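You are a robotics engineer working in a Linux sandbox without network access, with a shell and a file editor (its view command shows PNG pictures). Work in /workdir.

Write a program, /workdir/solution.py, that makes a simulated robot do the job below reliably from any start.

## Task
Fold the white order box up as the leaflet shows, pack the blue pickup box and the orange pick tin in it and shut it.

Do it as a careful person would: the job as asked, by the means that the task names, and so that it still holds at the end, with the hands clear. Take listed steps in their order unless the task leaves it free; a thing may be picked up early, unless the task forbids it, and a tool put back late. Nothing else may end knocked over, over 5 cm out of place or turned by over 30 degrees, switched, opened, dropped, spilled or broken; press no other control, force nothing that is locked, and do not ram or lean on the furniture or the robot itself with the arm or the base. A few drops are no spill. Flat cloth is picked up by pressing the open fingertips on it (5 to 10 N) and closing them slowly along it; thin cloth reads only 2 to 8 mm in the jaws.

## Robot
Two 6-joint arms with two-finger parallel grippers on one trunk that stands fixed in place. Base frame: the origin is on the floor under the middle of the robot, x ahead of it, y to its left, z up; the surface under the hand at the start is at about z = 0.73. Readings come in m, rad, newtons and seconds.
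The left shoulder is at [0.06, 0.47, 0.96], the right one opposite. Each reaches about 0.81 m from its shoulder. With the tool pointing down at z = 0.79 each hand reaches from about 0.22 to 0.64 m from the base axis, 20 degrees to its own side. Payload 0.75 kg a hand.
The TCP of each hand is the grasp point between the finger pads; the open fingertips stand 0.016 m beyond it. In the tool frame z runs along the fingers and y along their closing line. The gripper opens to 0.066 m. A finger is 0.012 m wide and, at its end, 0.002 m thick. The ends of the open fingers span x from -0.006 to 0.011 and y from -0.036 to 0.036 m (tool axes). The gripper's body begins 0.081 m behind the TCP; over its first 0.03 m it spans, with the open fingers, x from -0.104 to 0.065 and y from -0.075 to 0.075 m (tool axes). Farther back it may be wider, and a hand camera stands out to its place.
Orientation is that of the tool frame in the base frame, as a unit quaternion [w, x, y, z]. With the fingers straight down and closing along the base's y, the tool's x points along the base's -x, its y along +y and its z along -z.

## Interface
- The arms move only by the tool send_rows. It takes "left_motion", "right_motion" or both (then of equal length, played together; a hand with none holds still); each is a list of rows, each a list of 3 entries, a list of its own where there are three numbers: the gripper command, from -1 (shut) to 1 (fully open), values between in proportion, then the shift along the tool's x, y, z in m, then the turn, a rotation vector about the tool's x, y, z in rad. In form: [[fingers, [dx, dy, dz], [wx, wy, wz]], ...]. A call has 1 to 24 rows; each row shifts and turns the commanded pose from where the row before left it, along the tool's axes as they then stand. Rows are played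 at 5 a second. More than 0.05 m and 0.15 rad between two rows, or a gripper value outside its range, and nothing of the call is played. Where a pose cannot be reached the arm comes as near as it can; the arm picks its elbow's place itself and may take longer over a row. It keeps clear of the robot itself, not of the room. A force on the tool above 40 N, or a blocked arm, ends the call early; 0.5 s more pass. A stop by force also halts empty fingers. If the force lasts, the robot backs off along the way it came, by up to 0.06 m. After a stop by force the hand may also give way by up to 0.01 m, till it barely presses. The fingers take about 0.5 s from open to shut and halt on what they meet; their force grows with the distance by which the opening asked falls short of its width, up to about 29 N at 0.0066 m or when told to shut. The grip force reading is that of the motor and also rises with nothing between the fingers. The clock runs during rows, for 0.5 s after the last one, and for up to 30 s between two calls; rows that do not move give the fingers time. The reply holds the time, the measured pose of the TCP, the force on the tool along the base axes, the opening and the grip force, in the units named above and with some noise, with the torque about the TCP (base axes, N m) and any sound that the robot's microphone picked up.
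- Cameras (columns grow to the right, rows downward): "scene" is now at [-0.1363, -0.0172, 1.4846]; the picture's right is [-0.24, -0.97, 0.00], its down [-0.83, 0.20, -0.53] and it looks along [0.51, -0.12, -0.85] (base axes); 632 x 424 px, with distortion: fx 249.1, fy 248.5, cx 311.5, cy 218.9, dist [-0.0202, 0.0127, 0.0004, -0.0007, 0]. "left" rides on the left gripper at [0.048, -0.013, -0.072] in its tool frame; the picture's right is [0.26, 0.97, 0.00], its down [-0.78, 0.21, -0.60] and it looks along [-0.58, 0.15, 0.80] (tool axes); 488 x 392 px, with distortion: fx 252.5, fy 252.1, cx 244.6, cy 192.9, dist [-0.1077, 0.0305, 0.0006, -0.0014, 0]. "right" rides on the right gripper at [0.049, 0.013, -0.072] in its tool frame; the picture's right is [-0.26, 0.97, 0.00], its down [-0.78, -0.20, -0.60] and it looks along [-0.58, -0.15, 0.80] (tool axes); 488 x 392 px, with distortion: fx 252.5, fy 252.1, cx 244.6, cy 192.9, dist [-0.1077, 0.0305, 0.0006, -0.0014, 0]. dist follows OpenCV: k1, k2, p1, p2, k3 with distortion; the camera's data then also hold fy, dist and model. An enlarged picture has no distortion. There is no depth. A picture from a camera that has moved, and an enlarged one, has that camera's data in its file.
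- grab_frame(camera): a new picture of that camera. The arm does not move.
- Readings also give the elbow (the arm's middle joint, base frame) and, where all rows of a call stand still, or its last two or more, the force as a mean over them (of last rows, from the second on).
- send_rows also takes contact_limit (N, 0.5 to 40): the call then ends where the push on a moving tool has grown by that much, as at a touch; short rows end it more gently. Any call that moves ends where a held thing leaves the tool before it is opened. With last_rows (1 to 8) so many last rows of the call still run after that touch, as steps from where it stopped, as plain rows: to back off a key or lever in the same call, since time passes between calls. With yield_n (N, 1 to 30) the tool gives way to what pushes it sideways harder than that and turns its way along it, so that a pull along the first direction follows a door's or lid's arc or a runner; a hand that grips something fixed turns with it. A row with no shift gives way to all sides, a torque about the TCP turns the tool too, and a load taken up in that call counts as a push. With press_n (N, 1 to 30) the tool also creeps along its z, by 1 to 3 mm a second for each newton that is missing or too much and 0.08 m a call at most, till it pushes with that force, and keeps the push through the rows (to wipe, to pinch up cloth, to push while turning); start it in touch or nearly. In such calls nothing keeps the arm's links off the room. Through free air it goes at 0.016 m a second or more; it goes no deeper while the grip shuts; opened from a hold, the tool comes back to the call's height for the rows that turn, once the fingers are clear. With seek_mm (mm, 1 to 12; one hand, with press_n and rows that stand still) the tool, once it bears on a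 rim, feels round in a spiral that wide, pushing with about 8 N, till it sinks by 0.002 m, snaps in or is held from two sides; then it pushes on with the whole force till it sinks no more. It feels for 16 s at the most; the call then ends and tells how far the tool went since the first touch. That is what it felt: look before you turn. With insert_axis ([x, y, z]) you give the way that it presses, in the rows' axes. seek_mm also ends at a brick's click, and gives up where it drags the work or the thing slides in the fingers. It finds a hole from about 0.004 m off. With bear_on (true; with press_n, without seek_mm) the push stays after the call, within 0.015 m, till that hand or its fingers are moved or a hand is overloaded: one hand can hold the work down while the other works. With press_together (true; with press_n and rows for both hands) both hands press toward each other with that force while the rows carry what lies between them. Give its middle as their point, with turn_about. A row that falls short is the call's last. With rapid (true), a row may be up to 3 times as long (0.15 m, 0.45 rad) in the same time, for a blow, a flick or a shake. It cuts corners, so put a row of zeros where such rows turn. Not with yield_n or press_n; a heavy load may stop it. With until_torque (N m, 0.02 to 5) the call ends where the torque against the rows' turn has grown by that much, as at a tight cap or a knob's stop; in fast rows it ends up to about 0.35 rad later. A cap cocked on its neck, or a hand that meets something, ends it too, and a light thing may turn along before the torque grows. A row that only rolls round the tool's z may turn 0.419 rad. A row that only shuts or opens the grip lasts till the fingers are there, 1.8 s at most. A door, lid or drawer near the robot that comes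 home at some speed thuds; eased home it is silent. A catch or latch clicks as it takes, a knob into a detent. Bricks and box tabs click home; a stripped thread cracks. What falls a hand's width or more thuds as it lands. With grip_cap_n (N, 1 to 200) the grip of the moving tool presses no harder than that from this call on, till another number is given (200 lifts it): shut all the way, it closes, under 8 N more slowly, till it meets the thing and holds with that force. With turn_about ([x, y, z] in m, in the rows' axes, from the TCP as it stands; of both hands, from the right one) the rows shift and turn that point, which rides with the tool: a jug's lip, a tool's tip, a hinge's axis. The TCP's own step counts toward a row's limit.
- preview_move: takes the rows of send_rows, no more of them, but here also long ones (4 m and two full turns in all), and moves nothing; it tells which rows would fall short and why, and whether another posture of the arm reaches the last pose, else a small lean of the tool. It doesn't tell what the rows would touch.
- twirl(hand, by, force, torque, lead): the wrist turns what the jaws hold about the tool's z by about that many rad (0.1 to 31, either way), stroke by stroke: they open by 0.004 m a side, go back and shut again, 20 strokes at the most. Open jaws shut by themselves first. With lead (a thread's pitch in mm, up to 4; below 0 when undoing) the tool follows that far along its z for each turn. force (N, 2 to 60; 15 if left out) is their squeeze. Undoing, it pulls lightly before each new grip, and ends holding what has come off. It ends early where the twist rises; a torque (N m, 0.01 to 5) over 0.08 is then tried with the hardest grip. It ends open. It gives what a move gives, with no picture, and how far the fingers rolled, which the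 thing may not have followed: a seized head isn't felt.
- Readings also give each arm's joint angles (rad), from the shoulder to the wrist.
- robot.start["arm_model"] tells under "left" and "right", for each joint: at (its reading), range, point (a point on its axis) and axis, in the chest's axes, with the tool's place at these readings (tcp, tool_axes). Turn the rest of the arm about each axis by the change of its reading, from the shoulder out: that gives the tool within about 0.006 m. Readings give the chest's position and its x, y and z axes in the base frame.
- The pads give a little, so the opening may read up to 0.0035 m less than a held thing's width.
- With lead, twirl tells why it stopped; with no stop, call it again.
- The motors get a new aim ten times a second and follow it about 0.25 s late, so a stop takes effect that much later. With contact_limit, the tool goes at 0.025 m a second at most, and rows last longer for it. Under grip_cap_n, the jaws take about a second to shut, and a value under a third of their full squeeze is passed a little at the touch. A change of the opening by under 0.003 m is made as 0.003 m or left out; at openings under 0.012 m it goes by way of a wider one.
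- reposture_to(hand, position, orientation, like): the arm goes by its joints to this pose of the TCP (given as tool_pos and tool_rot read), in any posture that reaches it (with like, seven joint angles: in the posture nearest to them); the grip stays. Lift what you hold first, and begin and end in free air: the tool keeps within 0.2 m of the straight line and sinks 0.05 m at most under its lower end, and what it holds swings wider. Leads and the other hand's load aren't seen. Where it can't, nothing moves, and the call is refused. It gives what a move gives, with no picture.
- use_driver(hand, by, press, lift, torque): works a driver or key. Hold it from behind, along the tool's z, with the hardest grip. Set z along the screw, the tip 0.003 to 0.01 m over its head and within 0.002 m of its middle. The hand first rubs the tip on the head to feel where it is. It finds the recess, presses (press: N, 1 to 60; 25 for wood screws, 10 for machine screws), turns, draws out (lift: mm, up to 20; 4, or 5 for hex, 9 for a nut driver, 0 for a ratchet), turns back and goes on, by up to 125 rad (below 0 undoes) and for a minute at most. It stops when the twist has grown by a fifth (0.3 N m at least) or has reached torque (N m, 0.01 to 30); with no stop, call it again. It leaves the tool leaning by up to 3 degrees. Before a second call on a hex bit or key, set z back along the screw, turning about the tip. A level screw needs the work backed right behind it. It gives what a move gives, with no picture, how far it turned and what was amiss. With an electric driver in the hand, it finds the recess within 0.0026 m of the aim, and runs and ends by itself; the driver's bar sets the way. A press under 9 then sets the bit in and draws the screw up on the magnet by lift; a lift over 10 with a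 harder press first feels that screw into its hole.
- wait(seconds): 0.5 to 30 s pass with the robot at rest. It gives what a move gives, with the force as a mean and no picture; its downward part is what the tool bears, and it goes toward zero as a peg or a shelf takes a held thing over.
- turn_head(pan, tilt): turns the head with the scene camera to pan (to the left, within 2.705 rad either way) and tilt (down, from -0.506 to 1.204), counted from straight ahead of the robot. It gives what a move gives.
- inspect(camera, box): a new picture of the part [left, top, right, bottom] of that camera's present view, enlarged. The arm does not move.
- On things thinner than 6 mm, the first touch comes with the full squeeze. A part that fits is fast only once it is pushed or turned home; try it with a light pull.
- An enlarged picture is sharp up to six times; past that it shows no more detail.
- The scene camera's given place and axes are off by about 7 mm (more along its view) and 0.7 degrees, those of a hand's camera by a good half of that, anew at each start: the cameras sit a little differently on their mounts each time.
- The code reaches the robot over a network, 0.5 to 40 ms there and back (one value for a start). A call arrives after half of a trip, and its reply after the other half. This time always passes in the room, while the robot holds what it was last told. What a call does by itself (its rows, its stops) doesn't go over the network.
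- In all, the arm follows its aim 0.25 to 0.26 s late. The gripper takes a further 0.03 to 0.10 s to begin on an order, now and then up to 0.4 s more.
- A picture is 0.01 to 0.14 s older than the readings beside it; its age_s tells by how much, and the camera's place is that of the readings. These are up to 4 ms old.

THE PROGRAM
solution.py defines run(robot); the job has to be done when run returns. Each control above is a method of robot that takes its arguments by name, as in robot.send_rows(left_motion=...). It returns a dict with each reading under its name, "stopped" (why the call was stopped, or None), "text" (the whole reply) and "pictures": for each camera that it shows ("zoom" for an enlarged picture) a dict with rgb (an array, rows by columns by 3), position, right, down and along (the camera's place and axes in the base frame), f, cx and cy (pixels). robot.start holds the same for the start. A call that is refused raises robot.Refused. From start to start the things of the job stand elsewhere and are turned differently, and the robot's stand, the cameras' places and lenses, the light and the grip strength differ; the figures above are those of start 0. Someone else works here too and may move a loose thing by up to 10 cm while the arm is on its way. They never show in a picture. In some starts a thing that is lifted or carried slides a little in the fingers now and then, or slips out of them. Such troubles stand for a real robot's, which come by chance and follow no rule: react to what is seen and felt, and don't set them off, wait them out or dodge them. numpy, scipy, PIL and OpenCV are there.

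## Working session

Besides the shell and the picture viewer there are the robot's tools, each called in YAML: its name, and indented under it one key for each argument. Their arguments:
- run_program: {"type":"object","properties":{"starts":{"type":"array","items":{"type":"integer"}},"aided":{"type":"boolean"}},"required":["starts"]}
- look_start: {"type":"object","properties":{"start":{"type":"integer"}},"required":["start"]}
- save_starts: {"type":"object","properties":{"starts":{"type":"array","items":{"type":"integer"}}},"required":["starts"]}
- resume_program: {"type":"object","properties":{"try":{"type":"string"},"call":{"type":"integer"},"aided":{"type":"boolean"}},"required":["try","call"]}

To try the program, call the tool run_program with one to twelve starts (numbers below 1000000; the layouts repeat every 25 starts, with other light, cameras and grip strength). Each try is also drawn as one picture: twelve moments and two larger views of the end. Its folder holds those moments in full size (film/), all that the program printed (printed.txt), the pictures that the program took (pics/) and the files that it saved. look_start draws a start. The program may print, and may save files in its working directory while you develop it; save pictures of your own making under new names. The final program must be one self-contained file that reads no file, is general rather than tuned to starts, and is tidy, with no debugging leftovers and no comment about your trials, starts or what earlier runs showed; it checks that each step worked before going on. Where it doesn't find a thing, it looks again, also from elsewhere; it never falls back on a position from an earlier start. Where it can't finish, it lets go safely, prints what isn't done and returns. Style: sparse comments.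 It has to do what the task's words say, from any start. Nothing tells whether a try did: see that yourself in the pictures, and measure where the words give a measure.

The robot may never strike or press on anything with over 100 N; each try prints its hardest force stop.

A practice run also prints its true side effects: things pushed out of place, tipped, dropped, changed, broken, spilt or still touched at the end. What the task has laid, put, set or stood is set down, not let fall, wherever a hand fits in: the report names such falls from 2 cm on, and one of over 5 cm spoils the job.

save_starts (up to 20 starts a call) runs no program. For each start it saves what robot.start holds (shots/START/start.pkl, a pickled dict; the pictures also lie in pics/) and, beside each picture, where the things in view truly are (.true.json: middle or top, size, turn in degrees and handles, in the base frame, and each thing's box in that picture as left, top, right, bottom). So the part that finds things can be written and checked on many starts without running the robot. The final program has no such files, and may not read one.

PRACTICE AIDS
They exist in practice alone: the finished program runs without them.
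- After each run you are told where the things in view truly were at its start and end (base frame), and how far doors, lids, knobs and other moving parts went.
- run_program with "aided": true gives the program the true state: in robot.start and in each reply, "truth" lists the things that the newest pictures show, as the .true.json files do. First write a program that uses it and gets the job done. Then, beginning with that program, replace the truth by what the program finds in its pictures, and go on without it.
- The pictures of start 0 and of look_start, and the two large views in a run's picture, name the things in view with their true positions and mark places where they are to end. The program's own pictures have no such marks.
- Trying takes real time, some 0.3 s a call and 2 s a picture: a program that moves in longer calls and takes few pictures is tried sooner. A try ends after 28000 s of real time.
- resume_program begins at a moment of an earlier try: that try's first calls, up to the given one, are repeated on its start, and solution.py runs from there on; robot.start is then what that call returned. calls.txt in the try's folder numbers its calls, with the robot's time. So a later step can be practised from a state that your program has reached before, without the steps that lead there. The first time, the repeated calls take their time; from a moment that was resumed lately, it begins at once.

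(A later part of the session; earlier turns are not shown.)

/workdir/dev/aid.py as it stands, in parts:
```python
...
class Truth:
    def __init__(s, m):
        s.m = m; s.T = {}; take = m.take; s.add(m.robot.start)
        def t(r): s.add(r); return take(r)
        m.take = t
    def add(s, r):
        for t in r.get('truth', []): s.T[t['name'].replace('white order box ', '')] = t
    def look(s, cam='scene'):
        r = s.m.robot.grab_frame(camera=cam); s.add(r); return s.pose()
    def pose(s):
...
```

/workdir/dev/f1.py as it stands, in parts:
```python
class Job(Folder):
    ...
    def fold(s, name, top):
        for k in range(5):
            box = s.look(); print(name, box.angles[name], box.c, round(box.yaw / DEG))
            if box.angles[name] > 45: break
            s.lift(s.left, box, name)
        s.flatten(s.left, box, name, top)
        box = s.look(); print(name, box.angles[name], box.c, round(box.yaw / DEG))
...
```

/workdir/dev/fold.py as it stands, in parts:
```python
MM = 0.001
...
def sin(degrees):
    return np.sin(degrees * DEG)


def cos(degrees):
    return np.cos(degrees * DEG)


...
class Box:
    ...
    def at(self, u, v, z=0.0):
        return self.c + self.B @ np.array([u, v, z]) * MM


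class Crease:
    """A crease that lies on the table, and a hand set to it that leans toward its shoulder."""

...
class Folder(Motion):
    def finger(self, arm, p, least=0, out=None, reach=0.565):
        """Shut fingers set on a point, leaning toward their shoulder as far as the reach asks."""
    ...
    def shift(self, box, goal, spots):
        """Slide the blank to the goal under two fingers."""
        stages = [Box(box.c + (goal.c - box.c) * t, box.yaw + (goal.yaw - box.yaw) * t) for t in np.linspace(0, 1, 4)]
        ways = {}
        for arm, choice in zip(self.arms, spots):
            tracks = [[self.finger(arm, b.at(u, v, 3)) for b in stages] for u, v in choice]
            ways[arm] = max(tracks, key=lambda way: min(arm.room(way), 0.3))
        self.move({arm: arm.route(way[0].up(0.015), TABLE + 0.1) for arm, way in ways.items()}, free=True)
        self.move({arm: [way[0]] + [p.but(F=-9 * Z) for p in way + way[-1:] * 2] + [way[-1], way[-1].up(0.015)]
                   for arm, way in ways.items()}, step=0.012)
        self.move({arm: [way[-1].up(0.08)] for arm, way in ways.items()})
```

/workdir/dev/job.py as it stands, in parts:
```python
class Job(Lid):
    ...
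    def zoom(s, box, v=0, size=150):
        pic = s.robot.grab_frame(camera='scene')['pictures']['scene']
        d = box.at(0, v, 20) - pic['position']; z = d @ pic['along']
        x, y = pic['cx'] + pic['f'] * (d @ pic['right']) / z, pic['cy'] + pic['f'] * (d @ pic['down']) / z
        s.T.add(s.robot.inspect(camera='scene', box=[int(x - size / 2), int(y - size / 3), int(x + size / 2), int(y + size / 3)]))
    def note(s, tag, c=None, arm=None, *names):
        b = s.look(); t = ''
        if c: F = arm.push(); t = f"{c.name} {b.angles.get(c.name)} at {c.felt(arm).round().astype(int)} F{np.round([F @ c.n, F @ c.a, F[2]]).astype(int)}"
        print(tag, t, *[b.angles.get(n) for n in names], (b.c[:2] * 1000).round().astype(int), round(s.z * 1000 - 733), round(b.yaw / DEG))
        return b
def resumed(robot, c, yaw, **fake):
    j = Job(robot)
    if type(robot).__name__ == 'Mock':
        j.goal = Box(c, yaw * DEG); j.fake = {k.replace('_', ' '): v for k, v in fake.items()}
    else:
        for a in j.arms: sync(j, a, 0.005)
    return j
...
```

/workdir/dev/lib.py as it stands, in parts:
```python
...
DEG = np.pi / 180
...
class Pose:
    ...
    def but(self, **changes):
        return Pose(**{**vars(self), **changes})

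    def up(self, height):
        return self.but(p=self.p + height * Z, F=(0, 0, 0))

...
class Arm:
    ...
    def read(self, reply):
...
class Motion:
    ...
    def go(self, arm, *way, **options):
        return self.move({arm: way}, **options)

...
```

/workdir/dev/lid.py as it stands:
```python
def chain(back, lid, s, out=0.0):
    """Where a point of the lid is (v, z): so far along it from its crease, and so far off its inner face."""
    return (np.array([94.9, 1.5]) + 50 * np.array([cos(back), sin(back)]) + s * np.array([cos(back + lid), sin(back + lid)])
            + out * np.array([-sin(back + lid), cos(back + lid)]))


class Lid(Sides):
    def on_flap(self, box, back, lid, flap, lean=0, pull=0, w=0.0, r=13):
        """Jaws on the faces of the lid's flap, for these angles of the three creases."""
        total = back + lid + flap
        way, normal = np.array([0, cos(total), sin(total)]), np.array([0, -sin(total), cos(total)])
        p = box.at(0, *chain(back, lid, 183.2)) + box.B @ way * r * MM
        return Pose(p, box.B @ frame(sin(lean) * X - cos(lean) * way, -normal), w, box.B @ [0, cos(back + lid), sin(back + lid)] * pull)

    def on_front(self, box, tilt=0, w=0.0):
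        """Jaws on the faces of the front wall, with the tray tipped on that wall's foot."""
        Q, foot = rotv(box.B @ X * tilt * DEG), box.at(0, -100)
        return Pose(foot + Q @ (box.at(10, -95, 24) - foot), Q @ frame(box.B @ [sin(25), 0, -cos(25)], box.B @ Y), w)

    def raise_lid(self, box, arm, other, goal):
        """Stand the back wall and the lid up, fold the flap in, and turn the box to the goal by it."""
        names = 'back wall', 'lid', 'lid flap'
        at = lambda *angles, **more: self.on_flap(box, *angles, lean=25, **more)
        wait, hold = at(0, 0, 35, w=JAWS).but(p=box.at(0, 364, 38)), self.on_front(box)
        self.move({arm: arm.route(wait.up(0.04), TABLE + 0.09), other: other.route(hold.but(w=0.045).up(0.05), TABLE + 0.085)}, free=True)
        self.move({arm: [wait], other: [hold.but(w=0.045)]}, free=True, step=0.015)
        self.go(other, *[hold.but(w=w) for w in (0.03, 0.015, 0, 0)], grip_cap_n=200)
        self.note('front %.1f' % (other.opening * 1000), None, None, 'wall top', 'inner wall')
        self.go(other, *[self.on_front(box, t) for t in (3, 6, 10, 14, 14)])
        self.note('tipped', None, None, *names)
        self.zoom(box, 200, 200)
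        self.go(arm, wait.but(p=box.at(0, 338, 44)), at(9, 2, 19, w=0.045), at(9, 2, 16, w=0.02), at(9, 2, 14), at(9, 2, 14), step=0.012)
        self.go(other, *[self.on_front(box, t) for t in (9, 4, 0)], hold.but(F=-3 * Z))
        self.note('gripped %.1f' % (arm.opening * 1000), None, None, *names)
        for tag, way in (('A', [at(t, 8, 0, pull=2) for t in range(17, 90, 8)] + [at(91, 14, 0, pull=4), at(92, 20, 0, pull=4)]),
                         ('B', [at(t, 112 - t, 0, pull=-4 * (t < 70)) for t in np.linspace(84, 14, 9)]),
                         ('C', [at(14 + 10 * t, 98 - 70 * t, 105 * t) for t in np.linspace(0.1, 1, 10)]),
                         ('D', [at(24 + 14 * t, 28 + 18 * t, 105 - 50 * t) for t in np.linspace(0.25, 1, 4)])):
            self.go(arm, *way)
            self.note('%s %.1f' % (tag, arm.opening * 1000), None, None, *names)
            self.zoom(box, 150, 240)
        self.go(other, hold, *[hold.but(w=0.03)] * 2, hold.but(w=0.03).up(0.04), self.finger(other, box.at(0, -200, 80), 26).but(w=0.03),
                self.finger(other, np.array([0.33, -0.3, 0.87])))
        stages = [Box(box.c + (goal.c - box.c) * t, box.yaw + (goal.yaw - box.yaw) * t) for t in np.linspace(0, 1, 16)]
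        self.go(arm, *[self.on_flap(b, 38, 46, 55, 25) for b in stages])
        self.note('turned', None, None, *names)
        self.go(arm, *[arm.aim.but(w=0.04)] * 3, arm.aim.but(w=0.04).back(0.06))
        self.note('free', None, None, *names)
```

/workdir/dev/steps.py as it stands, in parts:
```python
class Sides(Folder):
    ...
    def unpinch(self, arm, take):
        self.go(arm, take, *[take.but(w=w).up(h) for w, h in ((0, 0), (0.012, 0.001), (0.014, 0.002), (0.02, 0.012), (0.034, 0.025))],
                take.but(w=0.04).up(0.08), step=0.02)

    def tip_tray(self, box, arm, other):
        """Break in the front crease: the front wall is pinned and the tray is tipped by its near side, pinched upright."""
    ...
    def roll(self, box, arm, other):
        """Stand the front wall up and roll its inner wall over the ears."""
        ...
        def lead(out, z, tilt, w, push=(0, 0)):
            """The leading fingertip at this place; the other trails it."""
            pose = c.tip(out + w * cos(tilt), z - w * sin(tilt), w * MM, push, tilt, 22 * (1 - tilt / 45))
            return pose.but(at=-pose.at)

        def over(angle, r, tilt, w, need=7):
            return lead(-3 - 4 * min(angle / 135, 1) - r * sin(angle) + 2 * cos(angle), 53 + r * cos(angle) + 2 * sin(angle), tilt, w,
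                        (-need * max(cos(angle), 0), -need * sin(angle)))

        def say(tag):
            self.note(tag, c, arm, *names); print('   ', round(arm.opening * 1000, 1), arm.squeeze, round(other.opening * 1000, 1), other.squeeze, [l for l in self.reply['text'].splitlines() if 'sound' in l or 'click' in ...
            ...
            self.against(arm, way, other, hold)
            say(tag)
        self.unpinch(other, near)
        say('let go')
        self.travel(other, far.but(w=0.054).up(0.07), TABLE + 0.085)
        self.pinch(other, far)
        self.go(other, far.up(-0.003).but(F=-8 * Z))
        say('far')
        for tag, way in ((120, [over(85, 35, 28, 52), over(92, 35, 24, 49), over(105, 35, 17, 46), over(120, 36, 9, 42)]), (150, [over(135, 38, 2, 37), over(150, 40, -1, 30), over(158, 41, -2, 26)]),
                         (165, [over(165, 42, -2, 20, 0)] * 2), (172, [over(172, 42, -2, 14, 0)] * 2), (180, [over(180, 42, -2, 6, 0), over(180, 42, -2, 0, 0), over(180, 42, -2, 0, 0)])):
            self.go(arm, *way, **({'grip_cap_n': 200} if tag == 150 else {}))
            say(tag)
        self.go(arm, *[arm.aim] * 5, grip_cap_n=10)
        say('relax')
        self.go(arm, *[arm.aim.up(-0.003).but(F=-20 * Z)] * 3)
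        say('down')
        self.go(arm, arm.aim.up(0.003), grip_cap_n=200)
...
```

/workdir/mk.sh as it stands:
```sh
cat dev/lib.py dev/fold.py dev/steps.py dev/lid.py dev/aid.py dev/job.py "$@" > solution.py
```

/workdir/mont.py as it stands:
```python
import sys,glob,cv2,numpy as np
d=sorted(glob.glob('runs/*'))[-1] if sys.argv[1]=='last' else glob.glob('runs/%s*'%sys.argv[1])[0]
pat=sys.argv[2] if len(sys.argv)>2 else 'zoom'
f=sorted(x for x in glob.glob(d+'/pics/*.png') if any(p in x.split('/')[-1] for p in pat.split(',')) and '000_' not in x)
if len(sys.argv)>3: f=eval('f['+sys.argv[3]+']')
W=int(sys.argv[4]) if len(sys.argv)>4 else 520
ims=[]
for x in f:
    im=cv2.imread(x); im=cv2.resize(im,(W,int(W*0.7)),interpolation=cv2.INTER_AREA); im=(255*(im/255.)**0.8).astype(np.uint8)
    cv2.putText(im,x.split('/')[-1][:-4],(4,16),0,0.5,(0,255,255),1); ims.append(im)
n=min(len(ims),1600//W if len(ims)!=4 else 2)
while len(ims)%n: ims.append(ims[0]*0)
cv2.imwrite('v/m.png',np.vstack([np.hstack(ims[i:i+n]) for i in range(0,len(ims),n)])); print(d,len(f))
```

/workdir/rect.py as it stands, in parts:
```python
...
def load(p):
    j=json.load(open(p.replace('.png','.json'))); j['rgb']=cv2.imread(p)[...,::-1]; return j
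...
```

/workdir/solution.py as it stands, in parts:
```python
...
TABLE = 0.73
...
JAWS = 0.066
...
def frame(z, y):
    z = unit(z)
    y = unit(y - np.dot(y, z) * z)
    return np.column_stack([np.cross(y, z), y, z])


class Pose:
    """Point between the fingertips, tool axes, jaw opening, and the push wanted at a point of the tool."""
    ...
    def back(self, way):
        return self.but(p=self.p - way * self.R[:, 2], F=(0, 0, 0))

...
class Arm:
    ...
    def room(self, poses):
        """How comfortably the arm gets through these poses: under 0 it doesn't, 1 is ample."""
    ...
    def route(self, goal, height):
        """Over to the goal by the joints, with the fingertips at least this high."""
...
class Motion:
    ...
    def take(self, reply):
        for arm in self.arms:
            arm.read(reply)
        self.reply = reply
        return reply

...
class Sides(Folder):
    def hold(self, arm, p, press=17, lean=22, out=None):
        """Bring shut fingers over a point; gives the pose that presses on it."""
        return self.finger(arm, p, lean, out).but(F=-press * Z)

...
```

resume_program:
  try: "037_start10"
  call: 110
  aided: true

```text
start 10: the program ran to its end; ended at 229 s after 173 calls; force stops 0; side effects: none; picture: runs/054_start10/film.png
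truly, at the start (base frame, m): white order box middle [0.447, 0.113, 0.731], turned 2.0 degrees; blue pickup box middle [0.499, -0.257, 0.749], turned -179.0 degrees; white order box inside top [0.447, 0.115, 0.733], turned 2.0 degrees; orange pick tin middle [0.501, -0.17, 0.747], turned 173.0 degrees; white order box left side middle [0.33, 0.109, 0.731], turned to 0.0 degrees (shut 90.0, open 0.0); white order box inner wall middle [0.453, -0.065, 0.731], turned to 0.0 degrees (shut 90.0, open 0.0); order board middle [0.5, -0.215, 0.734], turned 178.0 degrees; white order box wall top middle [0.452, -0.037, 0.731], turned to -0.0 degrees (shut 90.0, open 0.0); white order box left front ear middle [0.335, -0.013, 0.731], turned to -0.0 degrees (shut 90.0, open 0.0); white order box left back ear middle [0.326, 0.23, 0.731], turned to 0.0 degrees (shut 90.0, open 0.0); white order box front wall middle [0.451, -0.009, 0.731], turned to -0.0 degrees (shut 90.0, open 0.0); white order box back wall middle [0.443, 0.235, 0.731], turned to -0.0 degrees (shut 90.0, open 0.0); white order box right front ear middle [0.568, -0.005, 0.731], turned to -0.0 degrees (shut 90.0, open 0.0); white order box left lid wing middle [0.332, 0.351, 0.731], turned to 0.0 degrees (shut 90.0, open 0.0); white order box right side middle [0.564, 0.117, 0.731], turned to 0.0 degrees (shut 90.0, open 0.0); white order box lid middle [0.438, 0.351, 0.731], turned to 0.0 degrees (shut 90.0, open 0.0)
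truly, at the end (base frame, m): white order box middle [0.385, 0.068, 0.732], turned 3.0 degrees; blue pickup box middle [0.499, -0.257, 0.749], turned -179.0 degrees; white order box inside top [0.385, 0.07, 0.733], turned 3.0 degrees; orange pick tin middle [0.501, -0.17, 0.747], turned 173.0 degrees; white order box right side middle [0.485, 0.073, 0.755], turned to 71.4 degrees (shut 90.0, open 0.0); white order box right back ear middle [0.454, 0.166, 0.764], turned to 88.1 degrees (shut 90.0, open 0.0); order board middle [0.5, -0.215, 0.734], turned 178.0 degrees; white order box right front ear middle [0.461, -0.022, 0.765], turned to 88.1 degrees (shut 90.0, open 0.0); white order box inner wall middle [0.392, -0.076, 0.778], turned to 35.8 degrees (shut 90.0, open 0.0); white order box wall top middle [0.392, -0.077, 0.751], turned to 42.3 degrees (shut 90.0, open 0.0); white order box left back ear middle [0.31, 0.16, 0.763], turned to 87.4 degrees (shut 90.0, open 0.0); white order box back wall middle [0.38, 0.19, 0.732], turned to -0.0 degrees (shut 90.0, open 0.0); white order box front wall middle [0.391, -0.052, 0.74], turned to 18.9 degrees (shut 90.0, open 0.0); white order box left front ear middle [0.319, -0.031, 0.764], turned to 83.9 degrees (shut 90.0, open 0.0); white order box left side middle [0.287, 0.064, 0.756], turned to 73.8 degrees (shut 90.0, open 0.0); order box leaflet middle [0.756, 0.132, 0.863], turned -100.0 degrees
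truly, parts that move: white order box left side turns from 90 (shut) to 0 (open) degrees: 0 at the start, 0 to 92 on the way, 73.8 at the end; white order box inner wall turns from 90 (shut) to 0 (open) degrees: 0 at the start, 0 to 110.4 on the way, 35.8 at the end; white order box wall top turns from 90 (shut) to 0 (open) degrees: -0 at the start, -0 to 97.8 on the way, 42.3 at the end; white order box left front ear turns from 90 (shut) to 0 (open) degrees: -0 at the start, -1 to 167.4 on the way, 83.9 at the end; white order box left back ear turns from 90 (shut) to 0 (open) degrees: 0 at the start, -0.9 to 167.3 on the way, 87.4 at the end; white order box front wall turns from 90 (shut) to 0 (open) degrees: -0 at the start, -0 to 90.5 on the way, 18.9 at the end; white order box back wall turns from 90 (shut) to 0 (open) degrees: -0 at the start, -2.8 to 0.6 on the way, -0 at the end; white order box right front ear turns from 90 (shut) to 0 (open) degrees: -0 at the start, -1.1 to 171.3 on the way, 88.1 at the end
rest  None None [397  98] 0 2
rest  None None [394  88] 0 0
round 15.8  167.0 71.6 [394  89] 0 0
rest  88.8 70.2 [394  89] 0 0
round 15.1  167.3 76.6 [394  89] 0 0
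rest  88.0 72.0 [394  89] 0 0
rest  72.0 70.2 [395  89] 0 0
round 15.3  171.3 70.3 [395  89] 0 0
rest  89.7 69.8 [395  89] 0 0
round 15.8  167.4 75.1 [395  89] 0 0
rest  88.0 70.5 [395  89] 0 0
rest  70.5 69.8 [395  89] 0 0
gripped 11.8  88.2 -0.0 [396  89] 0 0
tipped  92.0 39.2 -2.8 [396  66] 62 0
under front wall 7.7 at [97  4] F[1 1 1] 0.3 0.0 92.0 69.8 88.3 88.7 [396  90] 0 0
    0.0 26.0 3.7 12.1 []
90 front wall 84.4 at [-3 84] F[-4 -2 -6] 7.3 6.3 92.0 69.8 89.4 88.7 [398  91] 0 1
    0.0 26.0 4.0 12.7 []
75 front wall 90.2 at [ 6 29] F[ 0 -1 -7] 62.7 14.3 92.0 75.9 89.7 119.8 [398  91] 0 1
    56.5 2.5 3.9 12.7 []
let go front wall 90.3 at [ 6 28] F[-1 -1 -7] 64.9 12.6 88.1 76.6 89.8 120.7 [399  91] 0 0
    56.4 2.1 38.2 0.1 []
far front wall 90.5 at [ 6 25] F[-3 -2 -9] 72.0 10.5 88.4 91.5 90.0 90.0 [397  90] 0 1
    56.1 1.5 3.2 14.3 []
120 front wall 89.3 at [ 6 23] F[ 1  0 -2] 97.8 33.7 89.9 91.5 89.6 89.6 [397  89] 0 1
    41.4 0.8 3.2 14.1 []
150 front wall 89.3 at [ 0 18] F[ 0 -1 -3] 97.5 60.8 89.9 91.5 89.6 89.6 [397  89] 0 1
    24.6 2.6 3.0 13.9 []
165 front wall 89.4 at [-1 17] F[ 0 -1  3] 91.0 69.9 89.3 91.5 89.6 89.6 [397  89] 0 1
    22.1 15.7 3.0 14.0 []
172 front wall 90.5 at [-2 17] F[-1 -2 -1] 77.8 88.1 88.6 91.5 90.9 90.0 [397  89] 0 1
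    18.1 28.8 3.0 13.9 []
180 front wall 90.5 at [-2 17] F[-3 -3 -2] 72.8 96.9 88.4 91.5 91.0 90.0 [397  89] 0 1
    15.4 20.4 3.0 13.8 []
relax front wall 90.5 at [-1 17] F[-4 -4 -5] 72.7 97.2 88.3 91.5 91.0 90.0 [398  89] 0 1
    15.8 10.8 3.0 13.8 []
down front wall 89.2 at [0 6] F[  1  -1 -18] 73.0 98.8 88.2 91.6 89.6 89.6 [397  89] 0 2
    16.3 8.5 3.0 13.8 []
open front wall 88.5 at [ 7 10] F[1 0 4] 69.0 93.6 88.1 91.7 89.4 89.6 [397  89] 0 2
    30.6 0.8 2.9 13.4 []
rolled front wall 51.4 at [ 7 69] F[-1 -1  2] 50.1 56.0 76.7 74.1 85.1 89.6 [393  86] 0 3
    30.3 0.0 38.4 0.0 []
front 3.2  50.9 31.0 [389 135] 0 4
tipped  -0.2 0.1 0.0 [388 132] 0 4
gripped 0.0  -0.2 0.1 0.0 [388 130] 0 4
A 0.0  -0.2 0.1 0.0 [387 130] 0 3
B 0.0  -0.2 0.1 0.0 [387 130] 0 3
C 0.0  -0.2 0.1 0.0 [387 130] 0 4
D 0.0  -0.2 0.1 0.0 [387 130] 0 4
turned  -0.0 0.0 0.0 [385  70] 0 3
free  -0.0 0.0 0.0 [385  70] 0 3
```

```bash
cd /workdir
grep -n inspect runs/054_start10/calls.txt | head -3; python - <<'E'
s=open('/workdir/dev/steps.py').read()
i=s.index("        for tag, way in ((120, [over(85"); 
s=s[:i]+'''        self.go(arm, over(85, 35, 28, 52), over(92, 35, 24, 49), over(105, 35, 17, 46), over(120, 36, 9, 42))
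        say(120)
        self.go(arm, over(135, 40, 0, 40), over(146, 47, -4, 36), over(152, 53, -5, 33), lead(-29, 3, -5, 33), lead(-29, 3, -5, 33), grip_cap_n=200)
        say(150)
        vice = lambda w, tilt: lead(0, 0, tilt, w).but(p=lead(-max(w, 10) / 2 + 2, 3, 0, 0).p)
        self.go(arm, *[vice(w, tilt) for w, tilt in ((26, -5), (20, -3), (14, -1), (7, 1), (0, 3), (0, 5), (0, 5))])
        say('shut')
        for _ in range(5):
            if arm.opening < 0.0105:
                break
            self.go(arm, *[vice(0, tilt) for tilt in (0, -5, -5, 0, 6, 6)])
            say('rock')
        self.go(arm, *[vice(0, tilt) for tilt in (0, -5, -7, -7)])
        say('seat')
        self.go(arm, *[vice(0, 0)] * 5, grip_cap_n=10)
        say('relax')
        self.go(arm, *[arm.aim.up(-0.003).but(F=-15 * Z)] * 3)
        say('down')
        self.go(arm, arm.aim.up(0.005), grip_cap_n=200)
        self.go(arm, *[arm.aim.but(w=0.03)] * 3)
        say('open')
        self.go(arm, arm.aim.up(0.06), step=0.02)
        self.unpinch(other, far)
        say('rolled'); self.zoom(box, -60, 110)
'''
open('/workdir/dev/steps.py','w').write(s)
E
cat > dev/i3.py <<'E'
@guarded
def run(robot):
    j = resumed(robot, (0.395, 0.089), 0, left_side=72, right_side=72)
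    box = j.look()
    j.tip_tray(box, j.left, j.right)
    j.roll(box, j.right, j.left)
    box = j.look()
    if box.angles.get('inner wall', 90) > 80:
        j.raise_lid(box, j.left, j.right, Box((0.37, 0.05), -90 * DEG))
        j.zoom(j.look(), 50, 220)
E
sh mk.sh dev/i3.py && python mock.py 10 | cut -c1-200 | grep -E "UNR|TOO|Err|FAIL"
```

```text
164:164 138.0 s inspect
224:224 187.0 s inspect
234:234 192.3 s inspect
UNR HANDS 16 ['roll:448'] 0.026
```

resume_program:
  try: "054_start10"
  call: 164
  aided: true

```text
start 10: the program ran to its end; ended at 230 s after 117 calls; force stops 0; side effects: none; picture: runs/055_start10/film.png
truly, at the start (base frame, m): white order box middle [0.447, 0.113, 0.731], turned 2.0 degrees; blue pickup box middle [0.499, -0.257, 0.749], turned -179.0 degrees; white order box inside top [0.447, 0.115, 0.733], turned 2.0 degrees; orange pick tin middle [0.501, -0.17, 0.747], turned 173.0 degrees; white order box left side middle [0.33, 0.109, 0.731], turned to 0.0 degrees (shut 90.0, open 0.0); white order box inner wall middle [0.453, -0.065, 0.731], turned to 0.0 degrees (shut 90.0, open 0.0); order board middle [0.5, -0.215, 0.734], turned 178.0 degrees; white order box wall top middle [0.452, -0.037, 0.731], turned to -0.0 degrees (shut 90.0, open 0.0); white order box left front ear middle [0.335, -0.013, 0.731], turned to -0.0 degrees (shut 90.0, open 0.0); white order box left back ear middle [0.326, 0.23, 0.731], turned to 0.0 degrees (shut 90.0, open 0.0); white order box front wall middle [0.451, -0.009, 0.731], turned to -0.0 degrees (shut 90.0, open 0.0); white order box back wall middle [0.443, 0.235, 0.731], turned to -0.0 degrees (shut 90.0, open 0.0); white order box right front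 ear middle [0.568, -0.005, 0.731], turned to -0.0 degrees (shut 90.0, open 0.0); white order box left lid wing middle [0.332, 0.351, 0.731], turned to 0.0 degrees (shut 90.0, open 0.0); white order box right side middle [0.564, 0.117, 0.731], turned to 0.0 degrees (shut 90.0, open 0.0); white order box lid middle [0.438, 0.351, 0.731], turned to 0.0 degrees (shut 90.0, open 0.0)
truly, at the end (base frame, m): white order box middle [0.353, 0.069, 0.731], turned -90.0 degrees; blue pickup box middle [0.499, -0.257, 0.749], turned -179.0 degrees; white order box inside top [0.354, 0.069, 0.733], turned -90.0 degrees; orange pick tin middle [0.501, -0.17, 0.747], turned 173.0 degrees; white order box lid flap middle [0.599, 0.071, 0.908], turned to 53.4 degrees (shut 90.0, open 0.0); white order box lid middle [0.552, 0.071, 0.814], turned to 45.1 degrees (shut 90.0, open 0.0); white order box left lid wing middle [0.553, 0.177, 0.817], turned to 1.3 degrees (shut 90.0, open 0.0); white order box right lid wing middle [0.555, -0.036, 0.817], turned to 1.3 degrees (shut 90.0, open 0.0); white order box left back ear middle [0.446, 0.134, 0.757], turned to 87.6 degrees (shut 90.0, open 0.0); order board middle [0.5, -0.215, 0.734], turned 178.0 degrees; white order box right back ear middle [0.447, 0.006, 0.757], turned to 88.4 degrees (shut 90.0, open 0.0); white order box back wall middle [0.474, 0.07, 0.735], turned to 9.1 degrees (shut 90.0, open 0.0); white order box left side middle [0.352, 0.161, 0.757], turned to 88.8 degrees (shut 90.0, open 0.0); white order box right side middle [0.353, -0.023, 0.757], turned to 88.8 degrees (shut 90.0, open 0.0); white order box wall top middle [0.259, 0.068, 0.782], turned to 79.0 degrees (shut 90.0, open 0.0); white order box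 inner wall middle [0.263, 0.069, 0.758], turned to 100.0 degrees (shut 90.0, open 0.0)
truly, parts that move: white order box left side turns from 90 (shut) to 0 (open) degrees: 0 at the start, 0 to 92 on the way, 88.8 at the end; white order box inner wall turns from 90 (shut) to 0 (open) degrees: 0 at the start, 0 to 110.1 on the way, 100 at the end; white order box wall top turns from 90 (shut) to 0 (open) degrees: -0 at the start, -0 to 97.5 on the way, 79 at the end; white order box left front ear turns from 90 (shut) to 0 (open) degrees: -0 at the start, -1 to 167.4 on the way, 89.6 at the end; white order box left back ear turns from 90 (shut) to 0 (open) degrees: 0 at the start, -0.9 to 167.3 on the way, 87.6 at the end; white order box front wall turns from 90 (shut) to 0 (open) degrees: -0 at the start, -0.1 to 90.5 on the way, 90 at the end; white order box back wall turns from 90 (shut) to 0 (open) degrees: -0 at the start, -2.8 to 17.7 on the way, 9.1 at the end; white order box right front ear turns from 90 (shut) to 0 (open) degrees: -0 at the start, -1.1 to 171.3 on the way, 89.6 at the end
gripped 7.6  91.0 -0.0 [397  93] 0 1
tipped  92.0 39.1 -2.8 [397  69] 63 0
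under front wall 7.6 at [97  4] F[2 1 1] 1.3 0.0 92.0 69.8 88.3 88.7 [398  93] 0 0
    0.0 25.3 3.7 11.3 []
90 front wall 80.5 at [ 0 81] F[-6 -2 -5] 8.4 7.1 92.0 69.8 89.2 88.7 [399  94] 0 1
    0.0 26.3 4.0 12.6 []
75 front wall 90.1 at [ 6 28] F[-1 -1 -6] 63.1 13.8 92.0 75.8 89.6 119.9 [399  94] 0 1
    56.5 2.8 4.0 12.4 []
let go front wall 90.5 at [ 6 28] F[-3 -1 -8] 65.8 12.3 88.1 77.0 90.2 121.9 [400  94] 0 0
    56.5 2.6 40.6 0.0 []
far front wall 90.1 at [ 8 23] F[-3 -2 -7] 76.5 10.2 88.6 91.5 89.7 89.7 [397  92] 0 1
    56.3 1.1 3.0 14.5 []
120 front wall 88.3 at [ 8 22] F[ 0 -1 -2] 97.5 41.8 90.1 91.5 89.8 89.7 [397  92] 0 1
    42.3 1.4 3.0 14.5 []
150 front wall 88.7 at [-1  9] F[ 1 -2  4] 96.9 58.0 90.0 91.5 89.5 89.6 [397  92] 0 1
    32.9 0.0 3.0 14.5 []
shut front wall 89.9 at [-4  6] F[ 0 -2 -2] 70.0 110.1 88.3 91.7 89.6 89.6 [398  92] 0 2
    8.9 33.4 3.0 14.8 []
seat front wall 90.5 at [-2  8] F[-1 -3 -2] 71.0 109.1 88.4 91.5 90.0 89.9 [398  90] 0 2
    9.0 33.4 2.9 14.4 []
relax front wall 89.9 at [-2  7] F[-2 -3 -4] 72.2 107.9 88.4 91.5 89.6 89.6 [398  90] 0 2
    8.9 9.2 2.9 14.2 []
down front wall 89.8 at [-3  5] F[  0  -2 -15] 78.5 101.9 88.7 91.5 89.6 89.6 [398  90] 0 2
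    8.9 9.6 2.9 14.3 []
open front wall 89.6 at [12  6] F[-1 -1  1] 78.4 100.6 88.6 91.5 89.6 89.6 [398  90] 0 3
    30.3 0.0 2.9 14.0 []
rolled front wall 89.6 at [15 60] F[-2 -2  2] 78.4 100.6 88.6 88.7 89.6 89.6 [394  90] 0 3
    30.3 0.1 40.6 0.0 []
front 8.3  78.8 101.6 [394  83] 0 3
tipped  0.0 -3.0 0.0 [394  78] 20 3
gripped 10.3  0.0 5.7 0.4 [395  80] 0 3
A 2.2  0.0 66.8 -1.5 [391  79] 0 5
B 2.2  0.0 105.3 6.0 [391  79] 0 5
C 2.9  14.8 27.2 107.2 [388  84] 4 4
D 2.2  14.8 58.5 61.8 [388  85] 2 4
turned  15.9 61.0 59.9 [354  69] 0 -89
free  9.1 45.1 53.4 [354  69] 0 -90
```

```bash
cd /workdir && grep -n click runs/051_start10/printed.txt; python mont.py last zoom -7: 400
```

```text
26:    8.5 20.4 3.2 14.6 ['heard: click, click']
runs/055_start10 7
```

View /workdir/v/m.png

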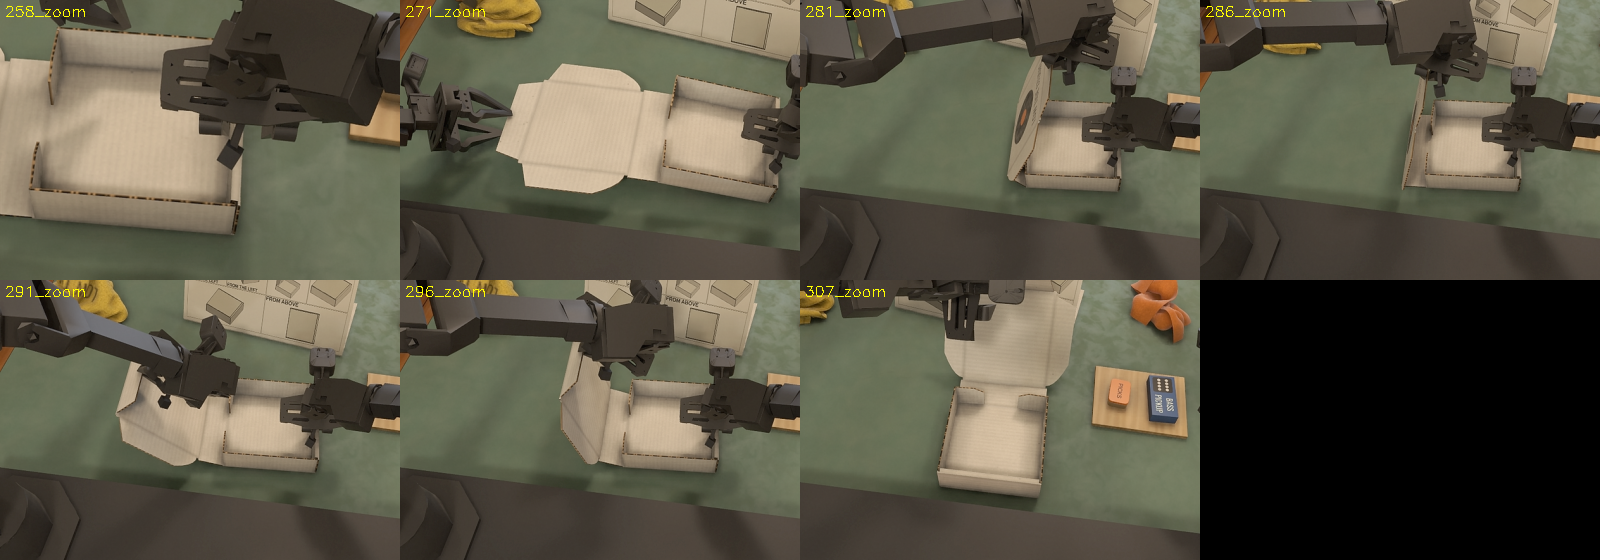

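```bash
cd /workdir
python - <<'E'
s=open('dev/lid.py').read()
i=s.index("        for tag, way in (('A'")
s=s[:i]+'''        for tag, way in (('A', [at(t, 8, 0) for t in range(17, 90, 8)] + [at(92, 14, 0), at(94, 18, 0)]),
                         ('B', [at(t, 114 - t, 0) for t in np.linspace(84, 42, 6)]),
                         ('D', [at(42, t, 0) for t in (60, 48, 38)])):
            self.go(arm, *way)
            self.note('%s %.1f %s' % (tag, arm.opening * 1000, (box.B.T @ (arm.tip - arm.aim.p) * 1000).round()), None, None, *names)
        self.go(other, hold, *[hold.but(w=0.03)] * 2, hold.but(w=0.03).up(0.04), self.finger(other, box.at(0, -200, 80), 26).but(w=0.03),
                self.finger(other, np.array([0.33, -0.3, 0.87])))
        self.go(arm, *[self.on_flap(b, 42, 38, 0, 25) for b in box.stages(goal, 16)])
        self.note('turned', None, None, *names)

    def on_wing(self, box, side, angle, w=0.0, r=14, lean=45):
        """Jaws on the faces of a wing of the standing lid."""
        along, normal = np.array([0, cos(STAND), sin(STAND)]), np.array([0, -sin(STAND), cos(STAND)])
        way = side * cos(angle) * X + sin(angle) * normal
        p = box.at(87.3 * side, *chain(42, STAND - 42, 125)) + box.B @ way * r * MM
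        return Pose(p, box.B @ frame(-cos(lean) * way - sin(lean) * along, np.cross(way, along)), w)

    def round_wing(self, box, side, u, n, w):
        """Jaws across the lid's edge: the finger on the inside is so far out from the wing's crease and off the lid."""
        pose = self.on_wing(box, side, 0, w * MM, u, 30)
        return pose.but(p=pose.p + box.B @ [0, -sin(STAND), cos(STAND)] * (n - w / 2) * MM)

    def take_wing(self, box, arm):
        side = -arm.side
        wide = self.on_wing(box, side, 0, JAWS)
        self.go(arm, wide.back(0.055), free=True)
        self.go(arm, wide, *[wide.but(w=w) for w in (0.04, 0.02, 0, 0)], step=0.02)

    def fold_wing(self, box, arm):
        """Roll a gripped wing in, then pinch it flat on the lid, so that it springs back square."""
        side = -arm.side
        names = 'back wall', 'lid', 'left lid wing', 'right lid wing'
        say = lambda tag: self.note('%s %.1f %s' % (tag, arm.opening * 1000, (box.B.T @ (arm.tip - arm.aim.p) * 1000).round()), None, None, *names)
        at, round_ = lambda *a: self.on_wing(box, side, *a), lambda *a: self.round_wing(box, side, *a)
        say('taken')
        self.go(arm, *[at(t) for t in np.linspace(9, 135, 15)], at(135))
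        say('rolled')
        self.go(arm, *[at(t) for t in np.linspace(125, 62, 7)], *[at(62, 0.03)] * 2, at(62, 0.03).back(0.06))
        say('free')
        self.go(arm, round_(45, 27, 56).up(0.02), round_(26, 26, 56), free=True)
        self.zoom(box, 130, 200)
        self.go(arm, *[round_(3 + 27 * cos(t), 27 * sin(t), 56) for t in (65, 80, 95, 110, 125, 135)])
        say('round')
        self.go(arm, *[round_(u, w / 2, w) for u, w in ((-22, 36), (-26, 24), (-28, 12), (-28, 0), (-28, 0), (-28, 0))])
        say('pinched')

    def drop_wing(self, box, arm):
        round_ = lambda *a: self.round_wing(box, -arm.side, *a)
        self.go(arm, round_(-28, 12, 24), round_(-22, 24, 50), round_(-10, 28, 56), round_(5, 28, 56), round_(45, 28, 56))

    def fold_lid(self, box, goal):
        """Fold the wings and the flap in, one hand holding the lid for the other, and turn the box to the goal."""
        left, right = self.arms
        names = 'back wall', 'lid', 'left lid wing', 'right lid wing', 'lid flap'
        flap = lambda angle, w=0.0: self.on_flap(box, 42, STAND - 42, angle, 25, w=w)
        self.go(right, *right.route(self.on_wing(box, 1, 0, JAWS).back(0.055), TABLE + 0.13))
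        self.take_wing(box, right)
        self.go(left, *[flap(0, 0.04)] * 2, flap(0, 0.04).back(0.05), self.on_wing(box, -1, 0, JAWS).back(0.11))
        self.take_wing(box, left)
        self.fold_wing(box, left)
        self.fold_wing(box, right)
        self.drop_wing(box, left)
        self.note('left wing', None, None, *names)
        self.go(left, self.on_wing(box, -1, 0, JAWS).back(0.11), flap(0, JAWS).back(0.06), free=True)
        self.go(left, *[flap(0, w) for w in (JAWS, 0.04, 0.02, 0, 0)], step=0.02)
        self.go(left, *[flap(t) for t in np.linspace(8, 104, 13)])
        self.note('flap', None, None, *names)
        self.go(left, *[flap(t) for t in np.linspace(96, 50, 6)])
        self.drop_wing(box, right)
        self.go(right, self.finger(right, np.array([0.33, -0.3, 0.87])))
        self.note('right wing', None, None, *names)
        self.zoom(box, 130, 200)
        self.go(left, *[self.on_flap(b, 42, STAND - 42, 50, 25) for b in box.stages(goal, 16)])
        self.go(left, *[left.aim.but(w=0.04)] * 3, left.aim.but(w=0.04).back(0.06))
        self.note('free', None, None, *names)
'''
s=s.replace("def chain(","STAND = 80\n\n\ndef chain(")
open('dev/lid.py','w').write(s)
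s=open('dev/fold.py').read()
s=s.replace('''        return self.c + self.B @ np.array([u, v, z]) * MM
''','''        return self.c + self.B @ np.array([u, v, z]) * MM

    def stages(self, goal, count):
        return [Box(self.c + (goal.c - self.c) * t, self.yaw + (goal.yaw - self.yaw) * t) for t in np.linspace(0, 1, count)]
''').replace("stages = [Box(box.c + (goal.c - box.c) * t, box.yaw + (goal.yaw - box.yaw) * t) for t in np.linspace(0, 1, 4)]","stages = box.stages(goal, 4)")
open('dev/fold.py','w').write(s)
s=open('dev/aid.py').read()
s=s.replace("def t(r): s.add(r); return take(r)","def t(r):\n            for l in r.get('text', '').splitlines():\n                if 'heard' in l: print('  ', l)\n            s.add(r); return take(r)")
s=s.replace("r = s.m.robot.grab_frame(camera=cam); s.add(r); return","r = s.m.robot.grab_frame(camera=cam); s.add(r); s.fresh = {t['name'].replace('white order box ', '') for t in r.get('truth', [])}; return")
open('dev/aid.py','w').write(s)
s=open('dev/job.py').read()
s=s.replace("*[b.angles.get(n) for n in names]","*[b.angles.get(n) if n in getattr(s.T, 'fresh', ()) else '?' for n in names]")
open('dev/job.py','w').write(s)
E
cat > /tmp/srch.py <<'E'
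import runpy,pickle,numpy as np,itertools
g=runpy.run_path('/workdir/solution.py'); globals().update(g)
class R: start=pickle.load(open('/workdir/shots/10/start.pkl','rb'))
j=Lid(R); G=Lid.on_wing.__globals__
res=[]
for st,x,y,lean in itertools.product((70,80,90),(0.33,0.35,0.37),(0.0,0.02),(35,45,55)):
    G['STAND']=st; b=Box((x,y),-90*DEG); out=[]
    for a in j.arms:
        out.append(a.room([j.on_wing(b,-a.side,0,lean=lean).back(0.055)]+[j.on_wing(b,-a.side,t,lean=lean) for t in range(0,136,9)]))
        out.append(a.room([j.round_wing(b,-a.side,u,20,40) for u in (45,-28)]))
    out.append(j.left.room([j.on_flap(b,42,st-42,0,25).back(0.05)]+[j.on_flap(b,42,st-42,t,25) for t in range(0,105,8)]))
    res.append((min(out),st,x,y,lean,np.round(out,2)))
for r in sorted(res,key=lambda r:-r[0])[:14]: print(r)
E
cat > dev/i4.py <<'E'
@guarded
def run(robot):
    j = resumed(robot, (0.394, 0.09), 3)
    face = Box((0.35, 0.02), -90 * DEG)
    j.raise_lid(j.look(), j.left, j.right, face)
    j.fold_lid(face, Box((0.38, 0.03), -10 * DEG))
    j.zoom(j.look(), 50, 220)
E
sh mk.sh dev/i4.py; python /tmp/srch.py
```

```text
(np.float64(0.03841501506016476), 90, 0.33, 0.0, 55, array([0.27, 1.  , 0.27, 1.  , 0.04]))
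(np.float64(-0.06601858940286309), 90, 0.33, 0.02, 55, array([ 0.38,  1.  , -0.07,  1.  ,  0.28]))
(np.float64(-0.23767875119798276), 90, 0.35, 0.0, 45, array([-0.22,  1.  , -0.22,  1.  , -0.24]))
(np.float64(-0.23767875119798276), 90, 0.35, 0.0, 55, array([ 0.05,  1.  ,  0.05,  1.  , -0.24]))
(np.float64(-0.2755321322014592), 90, 0.35, 0.02, 55, array([ 0.38,  1.  , -0.28,  1.  , -0.01]))
(np.float64(-0.29786167960399773), 90, 0.33, 0.0, 45, array([-0.3 ,  1.  , -0.3 ,  1.  ,  0.04]))
(np.float64(-0.3250204641456131), 90, 0.33, 0.02, 45, array([-0.33,  1.  , -0.25,  1.  ,  0.28]))
(np.float64(-0.33166658560492834), 90, 0.35, 0.02, 45, array([-0.24,  1.  , -0.33,  1.  , -0.01]))
(np.float64(-0.4944622518213393), 90, 0.37, 0.02, 55, array([ 0.15,  1.  , -0.49,  1.  , -0.29]))
(np.float64(-0.5205517626650136), 90, 0.37, 0.0, 45, array([-0.2 ,  1.  , -0.2 ,  1.  , -0.52]))
(np.float64(-0.5205517626650136), 90, 0.37, 0.0, 55, array([-0.17,  1.  , -0.17,  1.  , -0.52]))
(np.float64(-0.5364288634697711), 90, 0.37, 0.02, 45, array([-0.2 ,  1.  , -0.54,  1.  , -0.29]))
(np.float64(-0.776497844564008), 80, 0.33, 0.02, 35, array([-0.45,  1.  , -0.68,  1.  , -0.78]))
(np.float64(-0.776497844564008), 80, 0.33, 0.02, 45, array([-0.03,  1.  , -0.69,  1.  , -0.78]))
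```

```bash
cd /workdir && cat > /tmp/srch.py <<'E'
import runpy,pickle,numpy as np,itertools
g=runpy.run_path('/workdir/solution.py'); globals().update(g)
class R: start=pickle.load(open('/workdir/shots/10/start.pkl','rb'))
j=Lid(R); G=Lid.on_wing.__globals__
res=[]
for st,x,y,lean,yaw in itertools.product((85,90,95,100),(0.335,0.35),(0.0,0.01,0.02),(55,60,65),(-90,)):
    G['STAND']=st; b=Box((x,y),yaw*DEG); out=[]
    for a in j.arms:
        out.append(a.room([j.on_wing(b,-a.side,0,lean=lean).back(0.04)]))
        out.append(a.room([j.on_wing(b,-a.side,t,lean=lean) for t in range(0,100,9)]))
        out.append(a.room([j.on_wing(b,-a.side,t,lean=lean) for t in range(100,131,10)]))
    for fl in (25,35,):
        out.append(j.left.room([j.on_flap(b,42,st-42,0,fl).back(0.04)]+[j.on_flap(b,42,st-42,t,fl) for t in range(0,105,8)]))
    res.append((round(min(min(out[:6]),max(out[6:])),2),st,x,y,lean,np.round(out,2)))
for r in sorted(res,key=lambda r:-r[0])[:16]: print(*r)
E
python /tmp/srch.py
```

```text
0.49 95 0.335 0.0 60 [ 1.    0.51  0.77  1.    0.51  0.77  0.49 -0.14]
0.49 95 0.335 0.0 65 [ 1.    0.87  0.78  1.    0.87  0.78  0.49 -0.14]
0.48 100 0.35 0.0 65 [ 1.    0.63  0.95  1.    0.63  0.95  0.48 -0.16]
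0.46 95 0.335 0.01 60 [ 1.    0.48  0.93  1.    0.55  0.6   0.46 -0.18]
0.46 95 0.335 0.01 65 [ 1.    0.83  0.94  1.    0.9   0.62  0.46 -0.18]
0.43 100 0.35 0.01 65 [ 1.    0.59  1.    1.    0.67  0.78  0.43 -0.19]
0.42 95 0.335 0.02 60 [ 1.    0.44  1.    1.    0.58  0.43  0.42 -0.23]
0.42 95 0.335 0.02 65 [ 1.    0.8   1.    1.    0.94  0.45  0.42 -0.23]
0.41 95 0.35 0.01 60 [ 1.    0.52  0.77  1.    0.59  0.45  0.41 -0.19]
0.41 95 0.35 0.01 65 [ 1.    0.88  0.77  1.    0.95  0.45  0.41 -0.19]
0.39 100 0.35 0.02 65 [ 1.    0.55  1.    1.    0.71  0.62  0.39 -0.23]
0.31 95 0.35 0.0 60 [ 1.    0.55  0.61  1.    0.55  0.61  0.31 -0.15]
0.31 95 0.35 0.0 65 [ 1.    0.91  0.61  1.    0.91  0.61  0.31 -0.15]
0.29 95 0.35 0.02 65 [ 1.    0.84  0.93  1.    0.99  0.29  0.37 -0.23]
0.28 95 0.35 0.02 60 [ 1.    0.49  0.94  1.    0.62  0.28  0.37 -0.23]
0.28 100 0.35 0.0 60 [ 1.    0.28  0.92  1.    0.28  0.92  0.48 -0.16]
```

```bash
cd /workdir && python - <<'E'
s=open('dev/lid.py').read()
s=s.replace("STAND = 80","STAND = 95").replace("r=14, lean=45","r=16, lean=60").replace("STAND - 42, 125)","STAND - 42, 132)")
s=s.replace("at(t, 114 - t, 0) for t in np.linspace(84, 42, 6)","at(t, 116 - t, 0) for t in np.linspace(84, 36, 6)").replace("[at(42, t, 0) for t in (60, 48, 38)]","[at(42, t, 0) for t in (64, 53)]")
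s=s.replace("self.on_flap(b, 42, 38, 0, 25)","self.on_flap(b, 42, STAND - 42, 0, 25)")
s=s.replace("np.linspace(9, 135, 15)], at(135))","np.linspace(9, 130, 15)], at(130))").replace("np.linspace(125, 62, 7)","np.linspace(120, 62, 7)")
s=s.replace("""        return pose.but(p=pose.p + box.B @ [0, -sin(STAND), cos(STAND)] * (n - w / 2) * MM)""",
"""        return pose.but(p=pose.p + box.B @ [0, -sin(STAND), cos(STAND)] * (n - w / 2) * MM).up(-0.02)""")
s=s.replace("wide.back(0.055)","wide.back(0.05)").replace("JAWS).back(0.055)","JAWS).back(0.05)")
s=s.replace("self.go(right, *right.route(self.on_wing(box, 1, 0, JAWS).back(0.05), TABLE + 0.13))","self.go(right, *right.route(self.on_wing(box, 1, 0, JAWS, 60).back(0.05), TABLE + 0.13))")
s=s.replace("flap(0, 0.04).back(0.05), self.on_wing(box, -1, 0, JAWS).back(0.11))","flap(0, 0.04).back(0.045), self.on_wing(box, -1, 0, JAWS).back(0.1))")
s=s.replace("self.go(left, self.on_wing(box, -1, 0, JAWS).back(0.11), flap(0, JAWS).back(0.06), free=True)","self.go(left, self.on_wing(box, -1, 0, JAWS).back(0.11), flap(0, JAWS).back(0.05), free=True)")
s=s.replace("self.go(arm, round_(45, 27, 56).up(0.02), round_(26, 26, 56), free=True)","self.go(arm, at(20, 0.056).back(0.075), round_(45, 27, 56).up(0.02), round_(26, 26, 56), free=True)")
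open('dev/lid.py','w').write(s)
E
sed -i 's/(0.35, 0.02), -90/(0.345, 0.01), -90/' dev/i4.py; sh mk.sh dev/i4.py && python mock.py 10 | cut -c1-200 | grep -E "UNR|TOO|Err|FAIL"; grep -n inspect runs/055_start10/calls.txt
```

```text
UNR HANDS 7 ['raise_lid:513'] 0.028
UNR HANDS 8 ['raise_lid:513'] 0.013
164:164 138.0 s inspect
232:232 193.9 s inspect
245:245 203.8 s inspect
255:255 212.6 s inspect
260:260 215.1 s inspect
265:265 217.8 s inspect
270:270 219.3 s inspect
281:281 229.6 s inspect
```

```bash
cd /workdir && python - <<'E'
s=open('dev/lid.py').read()
s=s.replace("at(t, 116 - t, 0)","at(t, 113 - t, 0)")
s=s.replace("box.at(10, -95, 24)","box.at(-25, -95, 24)")
open('dev/lid.py','w').write(s)
E
sh mk.sh dev/i4.py && python mock.py 10 | cut -c1-200 | grep -E "UNR|TOO|Err|FAIL"
```

```text
(no output)
```

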